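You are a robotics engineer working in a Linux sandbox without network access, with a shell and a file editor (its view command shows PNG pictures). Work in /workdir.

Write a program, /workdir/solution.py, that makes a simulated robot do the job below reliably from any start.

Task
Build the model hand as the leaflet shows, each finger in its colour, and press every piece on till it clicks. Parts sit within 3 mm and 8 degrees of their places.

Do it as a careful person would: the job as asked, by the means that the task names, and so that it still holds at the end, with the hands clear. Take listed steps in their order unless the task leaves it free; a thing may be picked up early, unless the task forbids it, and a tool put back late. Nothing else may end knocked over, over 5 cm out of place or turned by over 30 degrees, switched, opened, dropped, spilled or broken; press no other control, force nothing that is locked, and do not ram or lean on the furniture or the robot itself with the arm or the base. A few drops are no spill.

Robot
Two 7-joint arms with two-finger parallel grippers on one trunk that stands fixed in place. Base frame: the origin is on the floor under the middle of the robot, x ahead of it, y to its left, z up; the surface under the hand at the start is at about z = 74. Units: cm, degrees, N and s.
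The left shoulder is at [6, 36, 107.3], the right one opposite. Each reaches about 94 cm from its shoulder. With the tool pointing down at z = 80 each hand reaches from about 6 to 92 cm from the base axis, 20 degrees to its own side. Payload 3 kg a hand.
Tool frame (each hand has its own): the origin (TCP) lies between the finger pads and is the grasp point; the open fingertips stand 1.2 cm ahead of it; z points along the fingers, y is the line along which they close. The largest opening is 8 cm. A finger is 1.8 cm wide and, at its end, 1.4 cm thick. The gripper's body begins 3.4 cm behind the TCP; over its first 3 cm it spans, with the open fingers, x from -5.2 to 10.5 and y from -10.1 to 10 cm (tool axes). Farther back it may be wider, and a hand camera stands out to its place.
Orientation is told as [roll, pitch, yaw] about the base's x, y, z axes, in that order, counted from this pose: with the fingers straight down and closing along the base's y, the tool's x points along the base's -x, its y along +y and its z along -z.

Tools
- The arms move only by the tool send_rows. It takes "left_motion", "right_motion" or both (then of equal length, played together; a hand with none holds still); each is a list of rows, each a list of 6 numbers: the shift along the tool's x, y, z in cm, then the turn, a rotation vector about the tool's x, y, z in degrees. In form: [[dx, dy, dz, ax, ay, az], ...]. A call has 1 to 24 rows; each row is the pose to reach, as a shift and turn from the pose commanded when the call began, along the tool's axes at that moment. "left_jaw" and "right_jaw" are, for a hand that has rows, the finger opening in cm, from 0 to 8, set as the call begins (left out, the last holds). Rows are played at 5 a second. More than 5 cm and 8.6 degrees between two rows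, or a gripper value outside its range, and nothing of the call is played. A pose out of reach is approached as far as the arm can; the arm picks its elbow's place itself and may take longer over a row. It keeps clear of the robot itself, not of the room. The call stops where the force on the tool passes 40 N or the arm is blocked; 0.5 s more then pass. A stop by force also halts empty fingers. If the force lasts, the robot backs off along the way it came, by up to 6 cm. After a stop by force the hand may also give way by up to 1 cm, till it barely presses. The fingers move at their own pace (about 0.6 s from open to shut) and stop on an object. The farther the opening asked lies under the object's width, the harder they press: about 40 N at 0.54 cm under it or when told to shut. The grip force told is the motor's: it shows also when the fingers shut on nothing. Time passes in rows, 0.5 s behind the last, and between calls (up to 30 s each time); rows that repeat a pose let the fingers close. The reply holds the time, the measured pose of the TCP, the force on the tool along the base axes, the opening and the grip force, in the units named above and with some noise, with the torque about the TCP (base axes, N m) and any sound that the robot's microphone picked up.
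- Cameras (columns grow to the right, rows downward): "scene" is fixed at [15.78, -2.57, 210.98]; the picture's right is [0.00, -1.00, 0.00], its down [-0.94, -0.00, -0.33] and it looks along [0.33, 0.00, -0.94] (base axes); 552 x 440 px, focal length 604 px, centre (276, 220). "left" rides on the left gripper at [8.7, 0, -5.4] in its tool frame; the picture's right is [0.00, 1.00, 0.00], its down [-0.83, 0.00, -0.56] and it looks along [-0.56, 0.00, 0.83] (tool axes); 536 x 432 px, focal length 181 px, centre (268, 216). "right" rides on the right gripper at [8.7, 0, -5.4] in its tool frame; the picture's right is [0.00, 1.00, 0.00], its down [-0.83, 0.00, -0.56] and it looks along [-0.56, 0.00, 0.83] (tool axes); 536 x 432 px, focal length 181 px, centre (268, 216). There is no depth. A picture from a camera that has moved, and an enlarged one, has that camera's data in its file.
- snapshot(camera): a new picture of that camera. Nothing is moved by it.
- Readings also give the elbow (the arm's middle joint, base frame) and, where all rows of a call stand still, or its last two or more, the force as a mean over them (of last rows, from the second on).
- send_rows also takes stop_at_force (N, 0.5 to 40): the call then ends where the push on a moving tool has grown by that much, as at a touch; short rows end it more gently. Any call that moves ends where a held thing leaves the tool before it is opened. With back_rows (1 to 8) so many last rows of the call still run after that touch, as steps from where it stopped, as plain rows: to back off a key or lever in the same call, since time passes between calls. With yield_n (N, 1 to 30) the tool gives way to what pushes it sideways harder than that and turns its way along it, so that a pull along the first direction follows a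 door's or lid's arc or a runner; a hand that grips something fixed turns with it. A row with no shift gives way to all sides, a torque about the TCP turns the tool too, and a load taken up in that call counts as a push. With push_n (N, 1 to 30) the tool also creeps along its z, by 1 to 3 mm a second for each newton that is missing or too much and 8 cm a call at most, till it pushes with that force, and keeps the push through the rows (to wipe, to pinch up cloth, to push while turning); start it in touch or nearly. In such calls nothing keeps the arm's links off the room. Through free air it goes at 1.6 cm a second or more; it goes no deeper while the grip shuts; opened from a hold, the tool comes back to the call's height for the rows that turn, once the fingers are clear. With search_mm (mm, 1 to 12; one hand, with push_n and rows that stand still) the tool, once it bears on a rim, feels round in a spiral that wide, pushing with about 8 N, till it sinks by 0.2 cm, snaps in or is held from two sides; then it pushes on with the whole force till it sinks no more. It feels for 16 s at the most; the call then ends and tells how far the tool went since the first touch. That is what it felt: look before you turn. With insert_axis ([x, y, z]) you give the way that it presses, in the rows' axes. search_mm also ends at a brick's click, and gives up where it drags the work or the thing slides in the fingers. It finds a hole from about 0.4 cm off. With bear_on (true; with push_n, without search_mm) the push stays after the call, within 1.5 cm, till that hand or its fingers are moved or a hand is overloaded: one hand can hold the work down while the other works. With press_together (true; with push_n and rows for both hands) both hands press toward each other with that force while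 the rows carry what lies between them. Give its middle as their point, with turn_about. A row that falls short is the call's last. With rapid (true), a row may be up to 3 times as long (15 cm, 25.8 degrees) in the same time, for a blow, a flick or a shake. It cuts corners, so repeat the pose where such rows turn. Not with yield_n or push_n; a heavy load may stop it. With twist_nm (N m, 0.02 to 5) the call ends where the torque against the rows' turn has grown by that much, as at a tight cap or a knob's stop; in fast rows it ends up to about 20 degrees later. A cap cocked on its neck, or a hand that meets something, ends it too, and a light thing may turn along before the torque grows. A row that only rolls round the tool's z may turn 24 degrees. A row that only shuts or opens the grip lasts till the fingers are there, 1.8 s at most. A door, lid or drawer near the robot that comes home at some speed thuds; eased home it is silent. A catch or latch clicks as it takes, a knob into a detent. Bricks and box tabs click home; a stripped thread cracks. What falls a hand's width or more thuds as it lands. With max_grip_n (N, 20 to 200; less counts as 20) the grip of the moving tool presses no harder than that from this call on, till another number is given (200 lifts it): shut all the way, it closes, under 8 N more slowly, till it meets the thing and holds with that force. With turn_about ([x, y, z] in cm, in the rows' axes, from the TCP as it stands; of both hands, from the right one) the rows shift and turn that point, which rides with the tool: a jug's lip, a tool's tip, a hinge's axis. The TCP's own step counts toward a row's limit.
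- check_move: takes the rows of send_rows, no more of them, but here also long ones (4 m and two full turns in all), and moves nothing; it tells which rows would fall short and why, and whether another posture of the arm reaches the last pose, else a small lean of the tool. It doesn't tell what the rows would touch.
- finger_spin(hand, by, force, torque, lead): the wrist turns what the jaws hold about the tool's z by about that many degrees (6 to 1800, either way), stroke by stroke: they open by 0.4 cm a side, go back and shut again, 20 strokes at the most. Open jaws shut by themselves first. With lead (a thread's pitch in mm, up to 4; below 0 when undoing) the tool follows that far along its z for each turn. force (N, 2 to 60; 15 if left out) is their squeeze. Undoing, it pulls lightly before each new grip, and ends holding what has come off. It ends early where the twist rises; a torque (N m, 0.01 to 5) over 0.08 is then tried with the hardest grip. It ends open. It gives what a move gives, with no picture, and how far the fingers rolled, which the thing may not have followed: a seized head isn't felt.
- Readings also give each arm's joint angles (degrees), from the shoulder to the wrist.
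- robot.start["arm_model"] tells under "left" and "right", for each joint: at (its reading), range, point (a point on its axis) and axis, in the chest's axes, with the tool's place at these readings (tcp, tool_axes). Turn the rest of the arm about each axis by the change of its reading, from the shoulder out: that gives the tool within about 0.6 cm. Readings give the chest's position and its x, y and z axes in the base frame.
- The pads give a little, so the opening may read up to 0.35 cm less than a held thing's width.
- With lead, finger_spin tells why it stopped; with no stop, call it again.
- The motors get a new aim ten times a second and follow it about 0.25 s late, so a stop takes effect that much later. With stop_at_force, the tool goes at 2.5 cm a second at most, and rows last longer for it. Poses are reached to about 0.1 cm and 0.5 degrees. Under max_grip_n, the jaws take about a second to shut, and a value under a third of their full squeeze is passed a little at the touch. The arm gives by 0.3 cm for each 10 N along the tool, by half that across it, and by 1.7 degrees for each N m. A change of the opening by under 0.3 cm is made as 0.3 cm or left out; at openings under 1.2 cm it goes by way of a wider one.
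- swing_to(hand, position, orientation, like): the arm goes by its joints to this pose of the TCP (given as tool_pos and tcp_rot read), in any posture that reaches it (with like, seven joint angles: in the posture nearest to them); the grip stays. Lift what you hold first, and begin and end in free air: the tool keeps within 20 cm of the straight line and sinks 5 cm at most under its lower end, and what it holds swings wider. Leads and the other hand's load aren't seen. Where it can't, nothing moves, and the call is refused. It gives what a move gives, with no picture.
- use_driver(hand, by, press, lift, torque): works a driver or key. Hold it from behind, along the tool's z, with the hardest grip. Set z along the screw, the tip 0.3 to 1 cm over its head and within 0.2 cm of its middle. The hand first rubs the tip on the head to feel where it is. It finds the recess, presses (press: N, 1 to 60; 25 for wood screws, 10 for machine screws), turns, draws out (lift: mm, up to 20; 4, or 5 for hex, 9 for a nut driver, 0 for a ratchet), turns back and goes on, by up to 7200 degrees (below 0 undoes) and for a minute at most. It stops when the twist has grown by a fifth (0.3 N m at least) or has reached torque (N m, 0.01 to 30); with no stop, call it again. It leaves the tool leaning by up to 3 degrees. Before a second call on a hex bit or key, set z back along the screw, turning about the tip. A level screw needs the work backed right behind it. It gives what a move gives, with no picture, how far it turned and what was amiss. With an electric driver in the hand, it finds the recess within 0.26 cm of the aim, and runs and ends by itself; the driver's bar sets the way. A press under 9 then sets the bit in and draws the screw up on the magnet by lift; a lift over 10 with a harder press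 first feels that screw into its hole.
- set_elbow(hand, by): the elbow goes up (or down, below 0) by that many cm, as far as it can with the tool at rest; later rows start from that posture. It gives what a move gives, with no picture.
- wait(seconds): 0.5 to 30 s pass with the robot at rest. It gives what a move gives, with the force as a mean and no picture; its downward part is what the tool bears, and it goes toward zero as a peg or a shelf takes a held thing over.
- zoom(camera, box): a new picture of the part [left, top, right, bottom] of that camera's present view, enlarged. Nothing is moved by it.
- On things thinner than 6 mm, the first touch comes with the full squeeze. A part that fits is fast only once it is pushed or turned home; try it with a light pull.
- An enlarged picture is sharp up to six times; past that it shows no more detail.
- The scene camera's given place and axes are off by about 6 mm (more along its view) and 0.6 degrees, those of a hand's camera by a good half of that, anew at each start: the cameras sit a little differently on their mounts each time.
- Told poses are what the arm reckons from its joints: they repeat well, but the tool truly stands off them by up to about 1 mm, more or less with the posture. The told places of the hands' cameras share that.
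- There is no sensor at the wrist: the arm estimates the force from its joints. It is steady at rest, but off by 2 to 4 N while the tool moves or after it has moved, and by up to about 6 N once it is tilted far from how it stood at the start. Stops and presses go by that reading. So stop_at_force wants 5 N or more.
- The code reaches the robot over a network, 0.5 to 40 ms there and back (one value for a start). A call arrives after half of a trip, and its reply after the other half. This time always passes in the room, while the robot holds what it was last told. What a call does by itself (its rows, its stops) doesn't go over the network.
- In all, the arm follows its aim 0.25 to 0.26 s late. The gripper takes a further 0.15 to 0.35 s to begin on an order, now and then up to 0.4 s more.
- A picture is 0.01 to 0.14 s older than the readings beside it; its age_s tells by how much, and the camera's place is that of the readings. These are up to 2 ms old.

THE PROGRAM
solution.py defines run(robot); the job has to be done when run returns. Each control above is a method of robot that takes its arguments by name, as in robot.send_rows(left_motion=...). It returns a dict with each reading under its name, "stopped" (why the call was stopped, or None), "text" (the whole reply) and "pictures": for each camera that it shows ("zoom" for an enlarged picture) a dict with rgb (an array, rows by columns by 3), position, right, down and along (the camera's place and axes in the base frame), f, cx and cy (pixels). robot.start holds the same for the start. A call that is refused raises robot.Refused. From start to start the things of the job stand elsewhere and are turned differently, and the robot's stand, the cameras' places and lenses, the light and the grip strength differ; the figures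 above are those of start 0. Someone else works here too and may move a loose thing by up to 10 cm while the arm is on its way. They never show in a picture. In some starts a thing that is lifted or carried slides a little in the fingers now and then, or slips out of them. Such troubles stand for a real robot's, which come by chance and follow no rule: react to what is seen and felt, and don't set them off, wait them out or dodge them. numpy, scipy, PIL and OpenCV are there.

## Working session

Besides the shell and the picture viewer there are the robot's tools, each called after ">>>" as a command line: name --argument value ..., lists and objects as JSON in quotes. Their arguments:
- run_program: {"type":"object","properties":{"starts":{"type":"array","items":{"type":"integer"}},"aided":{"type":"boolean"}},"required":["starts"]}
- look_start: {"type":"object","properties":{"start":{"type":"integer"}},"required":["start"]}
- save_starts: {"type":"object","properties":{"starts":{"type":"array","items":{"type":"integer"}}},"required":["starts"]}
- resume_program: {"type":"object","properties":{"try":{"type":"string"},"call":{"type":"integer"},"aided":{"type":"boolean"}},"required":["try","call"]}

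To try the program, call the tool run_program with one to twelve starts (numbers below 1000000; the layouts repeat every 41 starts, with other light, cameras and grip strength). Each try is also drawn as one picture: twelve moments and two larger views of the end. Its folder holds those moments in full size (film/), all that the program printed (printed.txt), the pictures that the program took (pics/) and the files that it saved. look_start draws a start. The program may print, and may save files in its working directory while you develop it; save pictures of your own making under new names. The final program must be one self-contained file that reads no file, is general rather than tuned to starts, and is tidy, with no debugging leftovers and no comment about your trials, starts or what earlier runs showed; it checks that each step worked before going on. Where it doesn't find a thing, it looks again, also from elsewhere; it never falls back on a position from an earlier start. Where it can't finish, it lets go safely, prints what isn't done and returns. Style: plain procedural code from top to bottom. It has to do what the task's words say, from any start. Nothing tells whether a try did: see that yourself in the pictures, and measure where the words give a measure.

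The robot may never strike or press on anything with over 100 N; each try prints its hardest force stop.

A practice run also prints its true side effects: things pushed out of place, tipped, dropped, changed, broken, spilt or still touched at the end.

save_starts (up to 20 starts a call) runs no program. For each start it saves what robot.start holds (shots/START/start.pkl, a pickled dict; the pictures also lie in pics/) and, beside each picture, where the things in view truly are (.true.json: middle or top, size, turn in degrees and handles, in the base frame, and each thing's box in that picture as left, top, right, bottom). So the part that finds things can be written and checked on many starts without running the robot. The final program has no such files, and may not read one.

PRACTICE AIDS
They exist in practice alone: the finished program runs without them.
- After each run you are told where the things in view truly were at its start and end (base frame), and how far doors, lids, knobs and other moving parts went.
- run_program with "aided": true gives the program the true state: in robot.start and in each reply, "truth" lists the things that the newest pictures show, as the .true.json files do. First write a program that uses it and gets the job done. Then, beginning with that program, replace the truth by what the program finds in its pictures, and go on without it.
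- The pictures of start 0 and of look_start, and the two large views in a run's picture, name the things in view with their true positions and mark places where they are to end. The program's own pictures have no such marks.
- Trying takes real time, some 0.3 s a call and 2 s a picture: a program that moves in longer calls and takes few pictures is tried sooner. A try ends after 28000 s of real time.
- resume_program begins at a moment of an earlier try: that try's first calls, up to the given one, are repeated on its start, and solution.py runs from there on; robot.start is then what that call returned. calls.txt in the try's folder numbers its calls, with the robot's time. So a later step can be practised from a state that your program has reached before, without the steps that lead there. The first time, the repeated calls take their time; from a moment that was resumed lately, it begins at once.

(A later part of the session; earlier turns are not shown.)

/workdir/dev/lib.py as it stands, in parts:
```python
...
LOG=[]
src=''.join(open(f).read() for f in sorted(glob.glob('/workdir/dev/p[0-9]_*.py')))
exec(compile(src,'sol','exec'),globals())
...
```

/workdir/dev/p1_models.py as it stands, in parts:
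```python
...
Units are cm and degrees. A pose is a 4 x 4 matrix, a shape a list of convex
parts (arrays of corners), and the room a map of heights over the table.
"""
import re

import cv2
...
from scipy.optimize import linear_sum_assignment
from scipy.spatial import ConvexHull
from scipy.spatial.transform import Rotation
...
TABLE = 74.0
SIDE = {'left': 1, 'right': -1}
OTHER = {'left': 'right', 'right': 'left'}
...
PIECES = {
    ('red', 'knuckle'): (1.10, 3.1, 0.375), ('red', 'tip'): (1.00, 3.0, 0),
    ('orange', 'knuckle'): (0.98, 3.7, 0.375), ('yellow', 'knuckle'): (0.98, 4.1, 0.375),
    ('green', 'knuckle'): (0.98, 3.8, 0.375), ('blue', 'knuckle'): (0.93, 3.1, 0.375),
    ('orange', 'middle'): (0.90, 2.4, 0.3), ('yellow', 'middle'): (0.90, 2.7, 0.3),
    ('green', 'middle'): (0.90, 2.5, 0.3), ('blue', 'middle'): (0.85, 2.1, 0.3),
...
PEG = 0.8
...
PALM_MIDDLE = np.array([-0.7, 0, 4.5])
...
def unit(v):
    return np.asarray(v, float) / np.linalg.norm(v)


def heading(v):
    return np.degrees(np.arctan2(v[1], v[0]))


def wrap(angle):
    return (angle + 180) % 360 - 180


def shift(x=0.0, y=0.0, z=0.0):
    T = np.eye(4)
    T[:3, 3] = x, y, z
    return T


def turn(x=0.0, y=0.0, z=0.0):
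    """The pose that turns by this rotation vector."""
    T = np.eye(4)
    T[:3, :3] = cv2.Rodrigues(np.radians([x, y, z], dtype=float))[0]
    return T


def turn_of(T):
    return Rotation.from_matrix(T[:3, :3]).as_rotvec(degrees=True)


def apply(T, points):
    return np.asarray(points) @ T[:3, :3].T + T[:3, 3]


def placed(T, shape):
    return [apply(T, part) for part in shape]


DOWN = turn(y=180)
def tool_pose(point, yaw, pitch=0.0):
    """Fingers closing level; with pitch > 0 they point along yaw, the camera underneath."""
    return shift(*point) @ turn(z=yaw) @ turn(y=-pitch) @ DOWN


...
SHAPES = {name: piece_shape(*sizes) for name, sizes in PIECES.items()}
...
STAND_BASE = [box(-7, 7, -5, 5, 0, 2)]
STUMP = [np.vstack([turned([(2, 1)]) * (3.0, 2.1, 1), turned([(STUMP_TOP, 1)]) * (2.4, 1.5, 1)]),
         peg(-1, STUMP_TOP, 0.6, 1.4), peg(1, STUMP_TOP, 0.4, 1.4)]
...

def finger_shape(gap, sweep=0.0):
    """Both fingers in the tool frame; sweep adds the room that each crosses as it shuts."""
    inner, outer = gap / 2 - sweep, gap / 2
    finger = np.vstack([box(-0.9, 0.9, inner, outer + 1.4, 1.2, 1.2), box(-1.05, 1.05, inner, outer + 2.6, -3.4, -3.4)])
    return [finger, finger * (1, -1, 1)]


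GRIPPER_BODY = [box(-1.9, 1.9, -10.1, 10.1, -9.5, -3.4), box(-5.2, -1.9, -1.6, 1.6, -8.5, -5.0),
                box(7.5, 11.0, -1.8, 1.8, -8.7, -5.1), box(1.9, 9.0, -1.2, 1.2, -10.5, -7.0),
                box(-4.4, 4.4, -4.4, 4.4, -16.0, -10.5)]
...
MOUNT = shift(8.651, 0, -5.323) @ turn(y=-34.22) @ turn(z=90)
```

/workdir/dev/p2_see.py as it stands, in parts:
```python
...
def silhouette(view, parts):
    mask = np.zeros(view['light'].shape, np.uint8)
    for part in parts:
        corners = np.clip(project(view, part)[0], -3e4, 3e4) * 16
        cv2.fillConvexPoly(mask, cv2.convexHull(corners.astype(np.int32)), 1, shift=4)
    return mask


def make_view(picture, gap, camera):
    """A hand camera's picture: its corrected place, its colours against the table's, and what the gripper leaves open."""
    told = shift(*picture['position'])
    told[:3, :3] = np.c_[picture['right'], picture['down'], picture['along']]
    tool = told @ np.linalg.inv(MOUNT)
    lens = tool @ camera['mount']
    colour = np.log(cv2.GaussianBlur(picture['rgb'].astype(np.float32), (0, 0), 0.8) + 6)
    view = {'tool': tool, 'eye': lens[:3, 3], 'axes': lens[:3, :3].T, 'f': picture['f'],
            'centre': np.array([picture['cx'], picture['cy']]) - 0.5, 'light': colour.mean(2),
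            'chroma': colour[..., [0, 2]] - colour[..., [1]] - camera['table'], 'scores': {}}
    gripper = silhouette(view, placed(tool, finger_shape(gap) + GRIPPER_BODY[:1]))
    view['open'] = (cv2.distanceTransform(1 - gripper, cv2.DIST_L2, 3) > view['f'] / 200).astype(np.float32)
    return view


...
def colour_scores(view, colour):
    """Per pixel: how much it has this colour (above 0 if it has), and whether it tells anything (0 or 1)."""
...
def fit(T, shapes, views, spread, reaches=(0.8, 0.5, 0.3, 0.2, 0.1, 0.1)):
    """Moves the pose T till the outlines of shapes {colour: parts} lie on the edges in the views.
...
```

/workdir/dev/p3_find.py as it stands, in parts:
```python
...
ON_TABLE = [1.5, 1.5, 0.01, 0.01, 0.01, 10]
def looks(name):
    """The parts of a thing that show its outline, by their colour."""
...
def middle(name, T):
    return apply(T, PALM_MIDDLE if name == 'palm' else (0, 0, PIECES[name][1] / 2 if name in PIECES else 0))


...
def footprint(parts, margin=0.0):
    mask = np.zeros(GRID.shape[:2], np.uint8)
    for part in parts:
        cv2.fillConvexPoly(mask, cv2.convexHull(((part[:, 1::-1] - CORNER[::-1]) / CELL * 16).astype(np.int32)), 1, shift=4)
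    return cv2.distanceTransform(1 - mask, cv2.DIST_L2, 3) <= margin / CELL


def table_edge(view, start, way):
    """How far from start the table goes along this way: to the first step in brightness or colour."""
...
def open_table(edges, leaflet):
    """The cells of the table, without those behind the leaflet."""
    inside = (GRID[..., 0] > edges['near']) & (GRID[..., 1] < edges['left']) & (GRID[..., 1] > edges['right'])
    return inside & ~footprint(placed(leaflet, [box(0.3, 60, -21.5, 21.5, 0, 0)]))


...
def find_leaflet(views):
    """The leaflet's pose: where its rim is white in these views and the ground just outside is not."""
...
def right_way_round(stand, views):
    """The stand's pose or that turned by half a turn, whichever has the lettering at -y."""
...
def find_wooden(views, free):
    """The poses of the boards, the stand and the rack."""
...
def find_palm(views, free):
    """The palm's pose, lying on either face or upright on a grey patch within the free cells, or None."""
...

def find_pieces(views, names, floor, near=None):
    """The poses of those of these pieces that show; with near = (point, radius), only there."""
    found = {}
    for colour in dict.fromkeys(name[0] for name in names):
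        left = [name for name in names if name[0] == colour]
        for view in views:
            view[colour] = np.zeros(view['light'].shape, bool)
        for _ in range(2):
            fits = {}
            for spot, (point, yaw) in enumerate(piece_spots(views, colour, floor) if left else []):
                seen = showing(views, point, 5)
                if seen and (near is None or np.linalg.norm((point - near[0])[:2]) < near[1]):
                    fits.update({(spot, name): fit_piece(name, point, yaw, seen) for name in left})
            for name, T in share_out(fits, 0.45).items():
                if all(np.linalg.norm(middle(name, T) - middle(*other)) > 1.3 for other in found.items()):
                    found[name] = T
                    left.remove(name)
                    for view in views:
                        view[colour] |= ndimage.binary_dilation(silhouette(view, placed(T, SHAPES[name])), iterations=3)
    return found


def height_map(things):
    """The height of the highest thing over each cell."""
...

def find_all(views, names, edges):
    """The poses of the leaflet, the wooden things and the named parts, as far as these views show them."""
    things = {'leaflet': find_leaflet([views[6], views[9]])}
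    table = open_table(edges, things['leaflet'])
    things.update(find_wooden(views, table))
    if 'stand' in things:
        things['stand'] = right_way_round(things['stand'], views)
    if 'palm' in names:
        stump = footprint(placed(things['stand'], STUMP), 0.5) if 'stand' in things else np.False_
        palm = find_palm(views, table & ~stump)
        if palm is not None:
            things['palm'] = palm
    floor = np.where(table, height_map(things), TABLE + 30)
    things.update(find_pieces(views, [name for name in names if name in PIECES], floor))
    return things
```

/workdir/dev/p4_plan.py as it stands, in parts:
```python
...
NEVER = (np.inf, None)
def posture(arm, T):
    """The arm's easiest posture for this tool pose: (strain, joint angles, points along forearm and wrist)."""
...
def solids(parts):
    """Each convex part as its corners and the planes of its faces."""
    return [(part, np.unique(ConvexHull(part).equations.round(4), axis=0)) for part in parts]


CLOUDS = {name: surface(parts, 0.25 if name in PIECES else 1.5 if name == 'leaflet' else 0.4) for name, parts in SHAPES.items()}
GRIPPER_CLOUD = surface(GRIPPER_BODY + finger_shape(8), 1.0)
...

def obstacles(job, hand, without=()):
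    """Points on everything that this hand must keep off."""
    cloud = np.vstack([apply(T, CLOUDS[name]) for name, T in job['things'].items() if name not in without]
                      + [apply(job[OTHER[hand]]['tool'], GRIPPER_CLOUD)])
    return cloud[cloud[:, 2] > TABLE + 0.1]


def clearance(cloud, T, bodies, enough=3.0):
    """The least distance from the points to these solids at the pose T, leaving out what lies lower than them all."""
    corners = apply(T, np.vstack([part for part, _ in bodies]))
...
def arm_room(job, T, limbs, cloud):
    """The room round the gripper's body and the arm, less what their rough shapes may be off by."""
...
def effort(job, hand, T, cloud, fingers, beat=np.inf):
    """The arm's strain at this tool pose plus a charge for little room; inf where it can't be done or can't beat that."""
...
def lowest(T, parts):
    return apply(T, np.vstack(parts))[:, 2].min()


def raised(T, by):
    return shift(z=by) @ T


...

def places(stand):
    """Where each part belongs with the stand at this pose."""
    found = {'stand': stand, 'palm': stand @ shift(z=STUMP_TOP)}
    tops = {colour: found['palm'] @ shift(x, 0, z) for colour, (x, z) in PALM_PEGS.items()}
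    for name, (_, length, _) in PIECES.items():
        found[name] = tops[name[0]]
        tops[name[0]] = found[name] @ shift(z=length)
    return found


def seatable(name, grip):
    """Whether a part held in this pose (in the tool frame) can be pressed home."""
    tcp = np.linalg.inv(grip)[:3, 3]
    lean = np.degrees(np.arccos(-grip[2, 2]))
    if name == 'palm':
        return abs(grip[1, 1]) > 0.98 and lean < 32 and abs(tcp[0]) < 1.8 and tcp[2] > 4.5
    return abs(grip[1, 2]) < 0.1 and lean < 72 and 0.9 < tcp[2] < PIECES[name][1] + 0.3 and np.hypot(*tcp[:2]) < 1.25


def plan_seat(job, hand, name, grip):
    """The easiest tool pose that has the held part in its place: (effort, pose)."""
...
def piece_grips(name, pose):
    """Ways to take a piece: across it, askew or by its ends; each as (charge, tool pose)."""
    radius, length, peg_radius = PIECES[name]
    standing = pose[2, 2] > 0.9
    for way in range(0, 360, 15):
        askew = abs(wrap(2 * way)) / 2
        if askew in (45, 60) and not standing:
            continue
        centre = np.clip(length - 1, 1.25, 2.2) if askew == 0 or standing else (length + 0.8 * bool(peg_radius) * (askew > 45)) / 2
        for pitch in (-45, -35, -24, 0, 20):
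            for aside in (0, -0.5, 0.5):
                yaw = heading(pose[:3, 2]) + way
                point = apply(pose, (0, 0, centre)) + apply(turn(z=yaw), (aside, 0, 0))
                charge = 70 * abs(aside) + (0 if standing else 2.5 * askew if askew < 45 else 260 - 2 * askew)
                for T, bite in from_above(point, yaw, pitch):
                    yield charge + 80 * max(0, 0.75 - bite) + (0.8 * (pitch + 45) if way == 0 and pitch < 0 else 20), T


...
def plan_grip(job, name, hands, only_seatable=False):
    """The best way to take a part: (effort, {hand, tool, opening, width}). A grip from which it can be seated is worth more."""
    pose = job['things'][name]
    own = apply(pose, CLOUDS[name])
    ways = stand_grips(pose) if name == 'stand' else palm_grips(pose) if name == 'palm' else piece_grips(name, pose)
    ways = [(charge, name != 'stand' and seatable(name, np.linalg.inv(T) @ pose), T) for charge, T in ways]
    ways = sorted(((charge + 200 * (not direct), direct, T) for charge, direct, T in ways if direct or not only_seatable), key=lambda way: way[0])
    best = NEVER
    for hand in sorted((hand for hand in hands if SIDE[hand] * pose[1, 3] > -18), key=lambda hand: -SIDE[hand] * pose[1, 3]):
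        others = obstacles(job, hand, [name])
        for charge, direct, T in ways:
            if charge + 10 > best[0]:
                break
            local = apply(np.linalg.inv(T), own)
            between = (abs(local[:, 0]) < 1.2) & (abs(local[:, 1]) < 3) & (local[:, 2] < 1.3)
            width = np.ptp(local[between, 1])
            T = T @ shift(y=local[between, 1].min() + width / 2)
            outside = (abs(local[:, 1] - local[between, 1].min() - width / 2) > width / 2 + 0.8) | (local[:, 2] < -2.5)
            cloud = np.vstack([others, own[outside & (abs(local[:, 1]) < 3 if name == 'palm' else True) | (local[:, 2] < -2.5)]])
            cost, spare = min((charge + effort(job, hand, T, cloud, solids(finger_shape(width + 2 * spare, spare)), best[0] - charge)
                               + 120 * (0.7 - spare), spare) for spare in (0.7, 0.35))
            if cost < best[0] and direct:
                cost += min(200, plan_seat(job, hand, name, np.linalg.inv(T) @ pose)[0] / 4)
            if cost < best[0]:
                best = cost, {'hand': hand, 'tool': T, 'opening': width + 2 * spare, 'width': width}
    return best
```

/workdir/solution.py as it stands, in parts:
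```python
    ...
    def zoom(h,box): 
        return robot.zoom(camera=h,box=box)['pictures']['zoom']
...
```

```bash
cd /workdir; python - <<'E'
s=open('dev/p4_plan.py').read()
s=s.replace("np.clip(length - 1, 1.25, 2.2)","np.clip(length - 1, 1.4, 2.2)")
s=s.replace('''    cloud = np.vstack([apply(T, CLOUDS[name]) for name, T in job['things'].items() if name not in without]
                      + [apply(job[OTHER[hand]]['tool'], GRIPPER_CLOUD)])
    return cloud[cloud[:, 2] > TABLE + 0.1]''','''    other = job[OTHER[hand]]
    clouds = [apply(T, CLOUDS[name]) for name, T in job['things'].items() if name not in without]
    clouds.append(apply(other['tool'], GRIPPER_CLOUD))
    if other['load']:
        clouds.append(apply(other['tool'] @ other['grip'], CLOUDS[other['load']]))
    cloud = np.vstack(clouds)
    return cloud[cloud[:, 2] > TABLE + 0.1]''')
a=s.index("def places(stand):"); b=s.index("def seatable")
places=s[a:b]; s=s[:a]+s[b:]
s=s.replace('''    for hand in sorted((hand for hand in hands if SIDE[hand] * pose[1, 3] > -18), key=lambda hand: -SIDE[hand] * pose[1, 3]):
        others = obstacles(job, hand, [name])
''','''    for hand in sorted((hand for hand in hands if SIDE[hand] * pose[1, 3] > -18), key=lambda hand: -SIDE[hand] * pose[1, 3]):
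        others = obstacles(job, hand, [name])
''')
s=s.replace('''def obstacles(job, hand, without=()):
    """Points on everything that this hand must keep off."""
    other = job[OTHER[hand]]
    clouds = [apply(T, CLOUDS[name]) for name, T in job['things'].items() if name not in without]
    clouds.append(apply(other['tool'], GRIPPER_CLOUD))
    if other['load']:
        clouds.append(apply(other['tool'] @ other['grip'], CLOUDS[other['load']]))
    cloud = np.vstack(clouds)
    return cloud[cloud[:, 2] > TABLE + 0.1]''','''def rest_pose(hand):
    return tool_pose((42, 34 * SIDE[hand], 116), 0)


def gripper_cloud(T, name=None, grip=None):
    """Points on a gripper at this pose and on what it holds."""
    return np.vstack([apply(T, GRIPPER_CLOUD)] + ([apply(T @ grip, CLOUDS[name])] if name else []))


def obstacles(job, hand, without=()):
    """Points on the things that this hand must keep off, and on the other hand at rest."""
    cloud = np.vstack([apply(T, CLOUDS[name]) for name, T in job['things'].items() if name not in without]
                      + [gripper_cloud(rest_pose(OTHER[hand]))])
    return cloud[cloud[:, 2] > TABLE + 0.1]''')
s+='''

def with_things(job, things):
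    """The job as it would be with these things at these poses."""
    return dict(job, things={**job['things'], **things})


def plan_site(job, hand, grip):
    """Where to build: near the robot, the thumb toward it, as far from the other things as can be. Gives (effort, pose)."""
    cloud = obstacles(job, hand, ['stand'])
    fixed = obstacles(job, hand, ['stand', *PIECES])
    base, fingers = solids(STAND_BASE), solids(finger_shape(5))
    loose = np.array([middle(name, T)[:2] for name, T in job['things'].items() if name in PIECES or name == 'palm'])
    best = NEVER
    for x, y in np.mgrid[39:53, -10:11:2].reshape(2, -1).T:
        site = shift(x, y, TABLE)
        beyond = np.linalg.norm(np.maximum(abs(loose - (x, y)) - (7, 5), 0), axis=1)
        cost = 3 * abs(x - 48) + 2 * abs(y) + (np.maximum(0, 10 - beyond) ** 2).sum() + 200 * (clearance(cloud, site, base) < 1)
        if cost < best[0] and x - 9 > job['edges']['near'] and clearance(fixed, site, base) > 1:
            best = min(best, (cost + effort(job, hand, site @ np.linalg.inv(grip), fixed, fingers), site), key=lambda plan: plan[0])
    return best


def plan_aside(job, hand):
    """The tool pose that lays the held part on a free spot from which it is easily taken again: (effort, pose)."""
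    name, grip = job[hand]['load'], job[hand]['grip']
    up = grip[:3, 2]
    if name == 'palm' and abs(grip[1, 1]) < 0.7:
        up = -np.sign(grip[2, 1]) * grip[:3, 1]
    elif name in PIECES and up[2] > -0.85:
        up = unit(up * up[2] - (0, 0, 1))
    level = turn(*Rotation.align_vectors([0, 0, 1], up)[0].as_rotvec(degrees=True))
    level = turn(z=-heading((level @ grip)[:3, 2 if name in PIECES else 0])) @ level
    level = shift(*-middle(name, level @ grip)[:2]) @ level
    level = raised(level, TABLE - min(lowest(level @ grip, SHAPES[name]), lowest(level, finger_shape(0)) - 0.1))
    future = with_things(job, {'model': job['site']} if 'site' in job else {})
    cloud, fingers = obstacles(future, hand), solids(finger_shape(job[hand]['gap'] + 1.4))
    spots = np.mgrid[job['edges']['near'] + 9:68:3, 8:42:3].reshape(2, -1).T * (1, SIDE[hand])
    room = cKDTree(cloud[cloud[:, 2] < TABLE + 25, :2]).query(spots)[0] - (3 if name in PIECES else 8)
    charges = 12 * np.maximum(0, 8 - room) + np.linalg.norm(spots - (54, 20 * SIDE[hand]), axis=1)
    best = NEVER
    for k in [k for k in np.argsort(charges) if room[k] > 0.5][:12]:
        inward = heading(job[hand]['shoulder'][:2] - spots[k])
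        for extra in (0, 35, -35, 70, -70):
            T = shift(*spots[k]) @ turn(z=inward + extra) @ level
            cost = charges[k] + effort(job, hand, T, cloud, fingers, best[0] - charges[k])
            if cost + 10 < best[0]:
                again = plan_grip(with_things(future, {name: T @ grip}), name, [hand], only_seatable=True)[0]
                best = min(best, (cost + min(again, 500), T), key=lambda plan: plan[0])
        if best[0] < charges[k] + 80:
            break
    return best


def plan_handover(job, giver):
    """Tool poses in the air for the giver and the taker of the palm, the easiest first."""
    taker, grip = OTHER[giver], job[giver]['grip']
    clouds = {hand: obstacles(job, hand) for hand in SIDE}
    clouds = {hand: cloud[cloud[:, 2] < TABLE + 35] for hand, cloud in clouds.items()}
    flat = turn(x=-90 * np.sign(grip[2, 1])) @ shift(*-PALM_MIDDLE)
    takes = [tool_pose((0.5, 0, 6.9), yaw, pitch) for yaw, pitch in ((180, 20), (0, -20))]
    fingers, found = solids(finger_shape(6)), []
    for x, y, lean, yaw in itertools.product((50, 60), (-10, 0, 10), (0, 25, 50), range(0, 360, 15)):
        pose = shift(x, y, 101) @ turn(x=-SIDE[giver] * lean) @ turn(z=yaw) @ flat
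        give = pose @ np.linalg.inv(grip)
        give_strain, _, give_limbs = posture(job[giver], give)
        for take in (pose @ T for T in takes if give_strain < 100):
            strain, _, limbs = posture(job[taker], take)
            strain = max(strain, posture(job[taker], take @ shift(z=-7))[0])
            if strain < 100 and np.linalg.norm(limbs[:, None] - give_limbs, axis=2).min() > 20:
                found.append((give_strain + strain, give, take))
    return [(give, take) for _, give, take in sorted(found, key=lambda plan: plan[0])[:40]
            if effort(job, giver, give, clouds[giver], fingers) < 100
            and effort(job, taker, take, np.vstack([clouds[taker], gripper_cloud(give)]), fingers) < 150]
'''
open('dev/p4_plan.py','w').write(s)

s=open('dev/p1_models.py').read()
s=s.replace("import re\n","import itertools\n").replace("from scipy.spatial import ConvexHull","from scipy.spatial import ConvexHull, cKDTree")
s=s.replace('''def finger_shape(gap''',places+'''SHAPES['model'] = [part for name, T in places(np.eye(4)).items() for part in placed(T, SHAPES[name])]


def finger_shape(gap''')
s=s.replace("and the room a map of heights over the table.",'and a cloud an array of points on surfaces.')
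open('dev/p1_models.py','w').write(s)

s=open('dev/p3_find.py').read()
s=s.replace('''    return apply(T, PALM_MIDDLE if name == 'palm' else (0, 0, PIECES[name][1] / 2 if name in PIECES else 0))''','''    return apply(T, PALM_MIDDLE if name == 'palm' else (0, 0, PIECES[name][1] / 2 if name in PIECES else 2))''')
s=s.replace('''def find_pieces(views, names, floor, near=None):
    """The poses of those of these pieces that show; with near = (point, radius), only there."""''','''def find_pieces(views, names, floor, built, near=None):
    """The poses of those of these pieces that show besides the built ones; with near = (point, radius), only there."""''')
s=s.replace('''            view[colour] = np.zeros(view['light'].shape, bool)
''','''            parts = [part for name, T in built.items() if name[0] == colour for part in placed(T, SHAPES[name])]
            view[colour] = ndimage.binary_dilation(silhouette(view, parts), iterations=10)
''')
s=s[:s.index("def find_all")].rstrip()+"\n"
open('dev/p3_find.py','w').write(s)

s=open('dev/p2_see.py').read()
s=s.replace('''def make_view(picture, gap, camera):
    """A hand camera's picture: its corrected place, its colours against the table's, and what the gripper leaves open."""
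    told = shift(*picture['position'])
    told[:3, :3] = np.c_[picture['right'], picture['down'], picture['along']]
    tool = told @ np.linalg.inv(MOUNT)
''','''def tool_of(picture):
    """The pose of the tool whose camera took this picture."""
    told = shift(*picture['position'])
    told[:3, :3] = np.c_[picture['right'], picture['down'], picture['along']]
    return told @ np.linalg.inv(MOUNT)


def make_view(picture, gap, camera, hiding=()):
    """A hand camera's picture: its corrected place, its colours against the table's, and what the gripper and these parts leave open."""
    tool = tool_of(picture)
''')
s=s.replace("placed(tool, finger_shape(gap) + GRIPPER_BODY[:1]))","placed(tool, finger_shape(gap) + GRIPPER_BODY[:1]) + list(hiding))")
s=s.replace("'scores': {}}\n","'scores': {}}\n    view['rgb'] = picture['rgb']  # dbg\n")
open('dev/p2_see.py','w').write(s)
E
cat > dev/p5_move.py <<'E'


# ---------------------------------------------------------------- moving

class Trouble(Exception):
    """A step didn't go as it should."""


def note(job, reply):
    """Keeps the readings of a reply."""
    for hand in SIDE:
        arm = job[hand]
        attitude = Rotation.from_euler('xyz', reply[hand + '_tcp_rot'], degrees=True).as_rotvec(degrees=True)
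        arm['tool'] = shift(*(arm['bias'] + reply[hand + '_tool_pos'])) @ turn(*attitude) @ DOWN
        arm['joints'], arm['gap'] = reply[hand + '_joint angles'], reply[hand + '_finger_gap']
    return reply


def rows_to(start, poses):
    steps = [np.linalg.inv(start) @ T for T in poses]
    return [np.r_[step[:3, 3], turn_of(step)].tolist() for step in steps]


def apart(a, b):
    """The distance and the angle between two poses."""
    return np.linalg.norm(a[:3, 3] - b[:3, 3]), np.linalg.norm(turn_of(np.linalg.inv(a) @ b))


def lean_and_yaw(T):
    """A tool's attitude as a yaw of the upright tool followed by a lean (a level rotation vector)."""
    lean = Rotation.align_vectors(T[:3, 2], [0, 0, -1])[0].as_rotvec(degrees=True)
    return lean, heading((turn(*-lean) @ T)[:3, 1]) - 90


def between(a, b, about=0.0):
    """Row by row from a to b: straight, leaning evenly, and rolling the way round that is nearest to about."""
    (lean_a, yaw_a), (lean_b, yaw_b) = lean_and_yaw(a), lean_and_yaw(b)
    roll = about + wrap(yaw_b - yaw_a - about)
    count = int(max(apart(a, b)[0] / 4, (np.linalg.norm(lean_b - lean_a) + abs(roll)) / 7.5)) + 1
    return [shift(*(a[:3, 3] + s * (b[:3, 3] - a[:3, 3]))) @ turn(*(lean_a + s * (lean_b - lean_a))) @ turn(z=yaw_a + s * roll) @ DOWN
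            for s in np.arange(1, count + 1) / count]


def send(job, hand, poses, **options):
    """One call of rows through these poses; notices a load that has gone."""
    arm = job[hand]
    reply = note(job, job['robot'].send_rows(**{hand + '_motion': rows_to(arm['tool'], poses)}, **options))
    log('send', hand, len(poses), options, arm['tool'][:3, 3], 'off', np.array(apart(arm['tool'], poses[-1])), arm['gap'], extra(reply))  # dbg
    if arm['load'] and arm['gap'] < 0.5:
        arm['load'] = None
        raise Trouble('it slipped out of the fingers')
    return reply


def follow(job, hand, poses):
    """Takes the tool through these poses, which are a row apart."""
    poses = poses + poses[-1:]
    for k in range(0, len(poses), 20):
        reply = send(job, hand, poses[k:k + 20])
        distance, angle = apart(job[hand]['tool'], poses[k:k + 20][-1])
        if reply['stopped'] or distance > 0.9 or angle > 3:
            raise Trouble(f"the {hand} hand didn't get there: {reply['stopped'] or 'out of reach'}")


def move(job, hand, goal):
    follow(job, hand, between(job[hand]['tool'], goal))


def settle(job, hand, goal):
    """Takes out what a move has left between the tool and its goal."""
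    for _ in range(2):
        distance, angle = apart(job[hand]['tool'], goal)
        if distance > 0.07 or angle > 0.4:
            move(job, hand, goal)


def feel(job, hand, goal, force):
    """Moves slowly toward the goal till something pushes back; gives how far the tool stayed short."""
    send(job, hand, between(job[hand]['tool'], goal), stop_at_force=force)
    return apart(job[hand]['tool'], goal)[0]


def jaws(job, hand, opening):
    send(job, hand, [job[hand]['tool']], **{hand + '_jaw': float(np.clip(opening, 0, 8))})


def room_along(job, hand, poses):
    """The least room that the arm, the fingers and their load have at these poses; -inf if one is out of reach."""
    arm, other = job[hand], job[OTHER[hand]]
    cloud = np.vstack([obstacles(job, hand), gripper_cloud(other['tool'], other['load'], other['grip'])])
    parts = finger_shape(arm['gap']) + (placed(arm['grip'], SHAPES[arm['load']]) if arm['load'] else [])
    bodies, least = solids(parts), np.inf
    for T in poses:
        limbs = posture(arm, T)[2]
        if limbs is None:
            return -np.inf
        least = min(least, clearance(cloud, T, bodies), lowest(T, parts) - TABLE, arm_room(job, T, limbs, cloud))
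    return least


def route(job, hand, goal):
    """Legs of rows to the goal: up, across as low as there is room, and down. None if the arm can't go that way."""
    arm = job[hand]
    start, joints = arm['tool'], posture(arm, goal)[1]
    if joints is None:
        return None
    swing = heading(goal[:3, 3] - arm['shoulder']) - heading(start[:3, 3] - arm['shoulder'])
    roll = arm['side'] * (joints[6] - arm['joints'][6]) + swing
    for about in (roll, roll - 360 * np.sign(roll)) if abs(roll) > 60 else (0, roll):
        ways = []
        for height in np.arange(min(start[2, 3], goal[2, 3]), 125, 2.5):
            a, b = (raised(T, max(0, height - T[2, 3])) for T in (start, goal))
            across = between(a, b, about)
            ways.append((min(2, room_along(job, hand, [a] + across)), [between(start, a), across, between(b, goal)]))
            if ways[-1][0] == 2:
                break
        room, legs = max(ways, key=lambda way: round(way[0], 1))
        legs = [leg for leg, origin in zip(legs, [start, legs[0][-1], legs[1][-1]]) if len(leg) > 1 or max(apart(origin, leg[0])) > 0.01]
        path = [T for leg in legs for T in leg] + [goal]
        marks = path[::-(len(path) // 24 + 1)][::-1]
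        text = job['robot'].check_move(**{hand + '_motion': rows_to(start, marks)})['text'] if room > 0 else ''
        log('route', hand, 'roll', round(about), 'room', round(room, 1), 'z', round(path[len(path) // 2][2, 3]), text[:300])  # dbg
        if 'every row is in reach' in text:
            return legs
    return None


def open_air(arm, T):
    """The tool's attitude at T, but high over the middle of its own side."""
    span = T[:2, 3] - arm['shoulder'][:2]
    x, y = arm['shoulder'][:2] + span * min(1, 50 / np.linalg.norm(span))
    return shift(x - T[0, 3], np.clip(y, -24, 24) - T[1, 3], 114 - T[2, 3]) @ T


def travel(job, hand, goal):
    """Takes the tool to the goal clear of everything; where rows won't do, the arm changes its posture in open air."""
    arm = job[hand]
    legs = route(job, hand, goal)
    if legs is None:
        for leg in route(job, hand, open_air(arm, arm['tool'])) or [between(arm['tool'], raised(arm['tool'], max(0, 110 - arm['tool'][2, 3])))]:
            follow(job, hand, leg)
        above, joints = open_air(arm, goal), posture(arm, goal)[1]
        above = next((T for T in (above, raised(above, -8), raised(goal, 8)) if posture(arm, T)[1] is not None), None)
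        if joints is None or above is None:
            raise Trouble(f'out of reach for the {hand} hand')
        attitude = Rotation.from_matrix((above @ DOWN)[:3, :3]).as_euler('xyz', degrees=True)
        note(job, job['robot'].swing_to(hand=hand, position=above[:3, 3].tolist(), orientation=attitude.tolist(), like=joints.tolist()))
        log('swing', hand, joints, arm['joints'])  # dbg
        legs = route(job, hand, goal)
        if legs is None:
            raise Trouble(f'no way there for the {hand} hand')
    for leg in legs:
        follow(job, hand, leg)


def rest(job, hand):
    """Takes a hand out of the way."""
    if apart(job[hand]['tool'], rest_pose(hand))[0] > 2:
        travel(job, hand, rest_pose(hand))
E
cat > dev/p6_look.py <<'E'


# ---------------------------------------------------------------- looking

# For one survey after another: the x of the camera's two stations, and their distance from the middle.
STATIONS = [((47, 75), 22), ((41, 69), 28), ((53, 74), 16)]


def enlarged(job, hand, column, row, half):
    """A picture of the part of this hand's view that lies half a width round a pixel."""
    rows, columns = job[hand]['first']['rgb'].shape[:2]
    half = np.clip(half, 45, columns / 2) * np.array([1, rows / columns])
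    centre = np.clip((column, row), half, (columns, rows) - half)
    box = np.rint(np.r_[centre - half, centre + half]).astype(int).tolist()
    return job['robot'].zoom(camera=hand, box=box)['pictures']['zoom']


def look(job, hand, point, half, hiding=()):
    """A view of what lies within half (cm) of a point."""
    arm, lens = job[hand], job[hand]['first']
    x, y, z = apply(np.linalg.inv(arm['tool'] @ arm['camera']['mount']), point)
    picture = enlarged(job, hand, *(lens['f'] * np.array([x, y, half]) / z + (lens['cx'], lens['cy'], 0)))
    return make_view(picture, arm['gap'], arm['camera'], hiding)


def camera_at(eye, yaw, slant):
    """The tool pose that has the camera at eye, looking along yaw and by slant off straight down."""
    return tool_pose(eye, yaw, slant - 34.2) @ shift(*-MOUNT[:3, 3])


def calibrate(arm, pictures):
    """Finds from plain pictures, the first of them mostly of the table, the camera's mount and the table's colour in it."""
    views = [make_view(picture, 8, {'mount': MOUNT, 'table': np.zeros(2, np.float32)}) for picture in pictures + [arm['first']]]
    mounts = [np.linalg.inv(MOUNT) @ mount for mount in map(true_mount, views) if mount is not None] or [np.eye(4)]
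    offset = np.median([np.r_[mount[:3, 3], turn_of(mount)] for mount in mounts], 0)
    log('mount', np.array([np.r_[mount[:3, 3], turn_of(mount)] for mount in mounts]).tolist())  # dbg
    arm['camera'] = {'mount': MOUNT @ shift(*offset[:3]) @ turn(*offset[3:]),
                     'table': np.median(views[0]['chroma'][140:250, 130:400].reshape(-1, 2), 0)}


def built_parts(job):
    """The poses of the stand and of what is on it."""
    return {name: T for name, T in places(job['things']['stand']).items() if name == 'stand' or name in job['built']}


def model_looks(job):
    """The parts of the model so far, in the stand's frame, by their colour."""
    shapes = {'wood': STAND_BASE, 'grey': list(STUMP[:1] if 'palm' in job['built'] else STUMP)}
    for name, T in places(np.eye(4)).items():
        if name in job['built']:
            shapes.setdefault('grey' if name == 'palm' else name[0], []).extend(placed(T, SHAPES[name]))
    return shapes


def floor_map(job):
    """The heights on which a piece can lie; very high where none can."""
    under = {name: T for name, T in job['things'].items() if name not in PIECES and name not in job['built']}
    return np.where(open_table(job['edges'], under['leaflet']), height_map(under), TABLE + 30)


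def survey(job):
    """Looks over the whole table with both cameras, each time from other stations, and notes where everything is."""
    places_x, y = STATIONS[job['surveys'] % len(STATIONS)]
    job['surveys'] += 1
    wide, views = {}, []
    for hand, side in SIDE.items():
        arm, plain, tiles = job[hand], [], []
        rest(job, OTHER[hand])
        for x in places_x:
            travel(job, hand, camera_at((x, side * y, 113), 0, 0))
            if arm['gap'] < 7.8:
                jaws(job, hand, 8)
            plain.append(job['robot'].snapshot(camera=hand)['pictures'][hand])
            tiles += [enlarged(job, hand, arm['first']['cx'] + side * inward, arm['first']['cy'] - 24, 107) for inward in (55, -41)]
        if 'camera' not in arm:
            calibrate(arm, plain)
        wide[hand] = [make_view(picture, 8, arm['camera']) for picture in plain]
        views += wide[hand] + [make_view(picture, 8, arm['camera']) for picture in tiles]
    keep('survey', views)  # dbg
    if job['surveys'] == 1:
        job['edges'] = {'near': 40 - table_edge(wide['right'][0], (40, -22, TABLE), (-1, 0, 0)),
                        'left': 44 + table_edge(wide['left'][0], (52, 44, TABLE), (0, 1, 0)),
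                        'right': -44 - table_edge(wide['right'][0], (52, -44, TABLE), (0, -1, 0))}
    find_all(job, views, [wide[hand][1] for hand in SIDE])
    log('surveyed', job['edges'], show(job))  # dbg


def find_all(job, views, far_views):
    """Notes the poses of the leaflet, the wooden things and the loose parts, as far as these views show them."""
    before, things = job['things'], {'leaflet': find_leaflet(far_views)}
    table = open_table(job['edges'], things['leaflet'])
    things.update(find_wooden(views, table))
    if 'stand' not in things:
        raise Trouble("the stand doesn't show")
    if not job['built']:
        things['stand'] = right_way_round(things['stand'], views)
    elif things['stand'][:3, 0] @ before['stand'][:3, 0] < 0:
        things['stand'] = things['stand'] @ turn(z=180)
    job['things'], job['sure'] = things, False
    things.update(built_parts(job))
    if 'palm' not in things:
        palm = find_palm(views, table & ~footprint(placed(things['stand'], STUMP), 0.5))
        if palm is not None:
            things['palm'] = palm
    things.update(find_pieces(views, [name for name in PIECES if name not in things], floor_map(job), built_parts(job)))


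def close_views(job, hand, T, point, half):
    """Two enlarged views of a point, from different places over the tool pose T."""
    arm, views = job[hand], []
    rest(job, OTHER[hand])
    back = np.r_[unit((arm['shoulder'] - T[:3, 3])[:2]), 0]
    for height, aside in ((half + 3, 4), (half, -1)):
        options = [shift(*(pull * back)) @ raised(T, height + more) @ shift(y=aside * way)
                   for more in (0, 4, 10, 18) for pull in (0, 3) for way in (1, -1)]
        pose = next((pose for pose in options if room_along(job, hand, [pose @ shift(y=y) for y in (-2, 2)]) > 1), None)
        if pose is None:
            raise Trouble('no place to look from')
        travel(job, hand, pose)
        if arm['gap'] < 7.8:
            jaws(job, hand, 8)
        views.append(look(job, hand, point, half))
    return views


def inspect(job, name, hand, T):
    """Measures a part and its neighbours from close by, over the tool pose T."""
    things = job['things']
    old = things[name]
    point = middle(name, old)
    views = close_views(job, hand, T, point, 6 if name in PIECES else 11)
    keep('inspect', views, name, dict(things))  # dbg
    for other in ('long board', 'short board', 'rack'):
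        if other in things and np.linalg.norm(apply(things[other], CLOUDS[other]) - point, axis=1).min() < 5:
            quality, seen = fit(things[other], looks(other), views, [0.3, 0.3, 0.01, 0.01, 0.01, 1], (0.6, 0.4, 0.2, 0.2))
            log('neighbour', other, quality, apart(things[other], seen))  # dbg
            things[other] = seen
    if name in PIECES:
        kin = [other for other in PIECES if other[0] == name[0] and other not in job['built']]
        found = find_pieces(views, kin, floor_map(job), built_parts(job), (point, 3))
        quality = float(bool(found))
        if found and name not in found and min(found) in things:
            things[name] = things[min(found)]
        elif name not in found:
            del things[name]
        things.update(found)
    elif name == 'palm':
        quality, things[name] = fit(old, looks(name), views, [1, 1, 0.5, 6, 6, 6], (1.0, 0.7, 0.5, 0.3, 0.2, 0.1, 0.1))
    else:
        quality, things[name] = fit(old, model_looks(job), views, ON_TABLE, (1.0, 0.7, 0.5, 0.3, 0.2, 0.1, 0.1))
        things.update(built_parts(job))
    log('inspected', name, quality, name in things and np.array(apart(old, things[name])), show(job, name))  # dbg
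    if quality < 0.35 or name not in things:
        raise Trouble('it is not where it was seen')


def measure_grip(job, hand, view, spread):
    """Corrects the pose of the held part in the fingers from a view of it."""
    arm = job[hand]
    shapes = looks(arm['load'])
    colour_scores(view, *shapes)
    local = dict(view, eye=apply(np.linalg.inv(arm['tool']), view['eye']), axes=view['axes'] @ arm['tool'][:3, :3])
    found = [fit(arm['grip'], shapes, [local], spread)]
    if found[0][0] < 0.75:
        found += [fit(shift(x, 0, z) @ turn(y=angle) @ arm['grip'], shapes, [local], 2 * np.array(spread), (1.0, 0.8, 0.5, 0.3, 0.2, 0.1, 0.1))
                  for x, z in ((0, 0), (0.6, 0), (-0.6, 0), (0, 0.6), (0, -0.6)) for angle in (0, -20, 20)]
    quality, grip = max([found[0]] + [(quality - 0.1, grip) for quality, grip in found[1:]], key=lambda f: f[0])
    keep('grip', [local], arm['load'], arm['grip'], grip)  # dbg
    log('grip', arm['load'], quality, len(found), (grip - arm['grip'])[:3, 3], turn_of(grip @ np.linalg.inv(arm['grip'])))  # dbg
    if quality < 0.3:
        raise Trouble("it doesn't show in the fingers as it should")
    arm['grip'] = grip
E
cat > dev/p7_job.py <<'E'


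# ---------------------------------------------------------------- handling parts

def pick(job, name, plan):
    """Grips a part as planned and lifts it a little."""
    hand, T = plan['hand'], plan['tool']
    arm = job[hand]
    rest(job, OTHER[hand])
    jaws(job, hand, plan['opening'])
    above = raised(T, 2.5 if name in PIECES else 4.5)
    travel(job, hand, above)
    settle(job, hand, above)
    short = feel(job, hand, T, 12)
    if short < 0.35:
        jaws(job, hand, 0)
    log('picked', name, short, arm['gap'], plan['width'])  # dbg
    if short >= 0.35 or not 0.55 * plan['width'] < arm['gap'] < plan['width'] + 0.4:
        jaws(job, hand, plan['opening'])
        move(job, hand, raised(arm['tool'], 5))
        raise Trouble('the fingers met something on the way down' if short >= 0.35 else 'the fingers shut without it')
    grip = np.linalg.inv(T) @ job['things'].pop(name)
    if name in PIECES and abs(grip[1, 2]) < 0.7:
        centre = middle(name, grip)
        square = Rotation.align_vectors(grip[:3, 2] * (1, 0, 1), grip[:3, 2])[0].as_rotvec(degrees=True)
        grip = shift(centre[0], 0, centre[2]) @ turn(*square) @ shift(*-centre) @ grip
    miss = (np.linalg.inv(arm['tool']) @ T)[:3, 3]
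    arm['load'], arm['grip'] = name, shift(miss[0], 0, miss[2]) @ grip
    move(job, hand, raised(arm['tool'], 3))


def fetch(job, name):
    """Looks at a part from close by and picks it up; gives the hand that holds it."""
    looked = None
    for _ in range(4):
        cost, plan = plan_grip(job, name, SIDE)
        log('plan', name, cost, plan and (plan['hand'], describe(plan['tool']), plan['opening']))  # dbg
        if plan is None:
            raise Trouble('there is no way to grip it')
        if looked and looked[0] == plan['hand'] and np.linalg.norm(looked[1] - middle(name, job['things'][name])) < 3:
            pick(job, name, plan)
            return plan['hand']
        looked = plan['hand'], middle(name, job['things'][name])
        inspect(job, name, plan['hand'], plan['tool'])
    raise Trouble('it is not where it was seen')


def let_go(job, hand, pose):
    """Opens the fingers, leaving the load at this pose, and lifts them clear."""
    arm = job[hand]
    job['things'][arm['load']], arm['load'] = pose, None
    jaws(job, hand, arm['gap'] + 1.3)
    move(job, hand, raised(arm['tool'], 5))


def put_down(job, hand, T):
    """Sets the load on the table, with the tool about at the pose T."""
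    arm = job[hand]
    travel(job, hand, raised(T, 1.5))
    settle(job, hand, raised(T, 1.5))
    for force in (7, 14):
        if feel(job, hand, raised(T, -0.05 if arm['load'] in PIECES else -0.5), force) < 0.9:
            break
    else:
        move(job, hand, raised(T, 5))
        raise Trouble('something is in the way where it should be put down')
    let_go(job, hand, arm['tool'] @ arm['grip'])


def set_aside(job, hand):
    """Lays what this hand holds on a free spot."""
    if job[hand]['load']:
        rest(job, OTHER[hand])
        cost, T = plan_aside(job, hand)
        log('aside', job[hand]['load'], cost, T is not None and (T[:3, 3], describe(T)))  # dbg
        if T is None:
            raise Trouble('there is no free spot to lay it on')
        put_down(job, hand, T)


def hand_over(job, giver):
    """Passes the palm from the hand that holds its thumb to the other, which takes it by its faces; gives that hand."""
    taker, arm = OTHER[giver], job[giver]
    move(job, giver, raised(arm['tool'], 4))
    measure_grip(job, giver, look(job, giver, middle('palm', arm['tool'] @ arm['grip']), 12), [0.4, 0.3, 0.3, 4, 4, 6])
    plans = plan_handover(job, giver)
    log('handover', len(plans), plans and (plans[0][0][:3, 3], lean_and_yaw(plans[0][0]), lean_and_yaw(plans[0][1])))  # dbg
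    if not plans:
        raise Trouble('there is no way to pass it to the other hand')
    give, take = plans[0]
    travel(job, giver, give)
    settle(job, giver, give)
    jaws(job, taker, 6)
    travel(job, taker, take @ shift(z=-7))
    settle(job, taker, take @ shift(z=-7))
    if feel(job, taker, take, 12) < 0.6:
        jaws(job, taker, 0)
    log('taken', job[taker]['gap'])  # dbg
    if not 2.0 < job[taker]['gap'] < 2.8:
        jaws(job, taker, 6)
        move(job, taker, take @ shift(z=-8))
        raise Trouble("the other hand didn't get hold of it")
    job[taker].update(load='palm', grip=np.linalg.inv(take) @ give @ arm['grip'])
    arm['load'] = None
    jaws(job, giver, 3.6)
    move(job, giver, arm['tool'] @ shift(z=-8))
    rest(job, giver)
    return taker


def check_stand(job, view):
    """Makes sure that the model stands where it is thought to; gives the view, shifted so that it agrees exactly."""
    stand = job['things']['stand']
    quality, seen = fit(stand, model_looks(job), [view], [0.6, 0.6, 0.01, 0.01, 0.01, 2])
    keep('stand', [view], stand, seen, model_looks(job))  # dbg
    log('stand', quality, (seen - stand)[:3, 3], turn_of(seen @ np.linalg.inv(stand))[2])  # dbg
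    if quality < 0.25 or apart(stand, seen)[0] > 0.7:
        raise Trouble('the stand has moved')
    return dict(view, eye=view['eye'] + (stand - seen)[:3, 3])


def sight_piece(job, hand, T):
    """From over its seating pose T, checks the model and measures the held piece."""
    arm = job[hand]
    travel(job, hand, raised(T, 7))
    place = places(job['things']['stand'])[arm['load']]
    check_stand(job, look(job, hand, apply(place, (0, 0, -2)), 9))
    measure_grip(job, hand, look(job, hand, middle(arm['load'], arm['tool'] @ arm['grip']), 4), [0.15, 0.04, 0.15, 1.5, 3, 1.5])


def sight_palm(job, hand, T):
    """Holds the palm over the stand and measures both with the other hand's camera."""
    arm, other = job[hand], OTHER[hand]
    travel(job, hand, raised(T, 5))
    settle(job, hand, raised(T, 5))
    point = apply(job['things']['stand'], (-1, 0, 9.5))
    yaw = heading(job['things']['stand'][:3, 1] * SIDE[hand])
    jaws(job, other, 8)
    travel(job, other, camera_at(point + apply(turn(z=yaw), (-28, 0, 20)), yaw, 54.5))
    view = look(job, other, point, 13, placed(arm['tool'], finger_shape(arm['gap']) + GRIPPER_BODY))
    measure_grip(job, hand, check_stand(job, view), [0.6, 0.04, 0.6, 1, 6, 1])
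    rest(job, other)


def press_on(job, hand):
    """Presses the held part into its place till it clicks; False if it can't be done with this grip."""
    arm = job[hand]
    name = arm['load']
    for search in (4, 6, 8):
        T = plan_seat(job, hand, name, arm['grip'])[1]
        if T is not None:
            (sight_piece if name in PIECES else sight_palm)(job, hand, T)
            T = plan_seat(job, hand, name, arm['grip'])[1]
        if T is None:
            return False
        above = raised(T, 1.2 if name in PIECES else 1.8)
        travel(job, hand, raised(above, 3))
        move(job, hand, above)
        settle(job, hand, above)
        reply = send(job, hand, [arm['tool']], push_n=25 if name in PIECES else 30, search_mm=search, insert_axis=(-T[2, :3]).tolist())
        log('pressed', name, describe(T), (arm['tool'] - T)[:3, 3], extra(reply))  # dbg
        if 'snap' in reply['text']:
            job['built'].append(name)
            let_go(job, hand, places(job['things']['stand'])[name])
            return True
        move(job, hand, raised(arm['tool'], 4))
    raise Trouble("it doesn't click home")


# ---------------------------------------------------------------- the job

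def clear_site(job):
    """Lays aside the pieces that the finished model would cover or keep the hands from."""
    for name in PIECES:
        if name in job['things']:
            future = with_things(job, {'model': job['site']})
            covered = clearance(apply(job['things'][name], CLOUDS[name]), job['site'], solids(STAND_BASE)) < 1
            if (covered or plan_grip(future, name, SIDE)[0] > 400) and plan_grip(job, name, SIDE)[0] < (np.inf if covered else 400):
                set_aside(job, fetch(job, name))


def place_stand(job):
    """Turns the stand's thick peg toward the robot, on a site that both hands reach from all sides."""
    plan = plan_grip(job, 'stand', SIDE)[1]
    if plan is None:
        raise Trouble('there is no way to grip it')
    cost, site = plan_site(job, plan['hand'], np.linalg.inv(plan['tool']) @ job['things']['stand'])
    log('site', cost, site is not None and site[:2, 3])  # dbg
    if site is None:
        raise Trouble('there is no free site for it')
    job['site'] = site
    clear_site(job)
    hand = fetch(job, 'stand')
    put_down(job, hand, site @ np.linalg.inv(job[hand]['grip']))
    measure_stand(job)
    clear_site(job)


def measure_stand(job):
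    """Measures the stand from close by, unless that is done."""
    if not job['sure']:
        stand = job['things']['stand']
        job['things']['stand'] = stand = shift(*stand[:2, 3], TABLE) @ turn(z=heading(stand[:3, 0]))
        hand = 'left' if stand[1, 3] > 0 else 'right'
        inspect(job, 'stand', hand, camera_at(apply(stand, (0, 0, 12)) + (0, 8 * SIDE[hand], 0), 0, 0))
        job['site'], job['sure'] = job['things']['stand'], True


def add_part(job, name):
    """Fetches a part and presses it on; if the first grip won't do for that, it is laid down and taken anew."""
    measure_stand(job)
    for _ in range(4):
        hand = fetch(job, name)
        if name == 'palm' and abs(job[hand]['grip'][1, 1]) < 0.7:
            hand = hand_over(job, hand)
        if press_on(job, hand):
            return
        set_aside(job, hand)
    raise Trouble("no grip on it will do")


def label(name):
    return name if isinstance(name, str) else ' '.join(name)


def do_step(job, name):
    """One step of the leaflet. After any trouble the hands are emptied and the table is looked over again."""
    for attempt in range(7):
        try:
            if attempt or name not in job['things']:
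                for hand in SIDE:
                    set_aside(job, hand)
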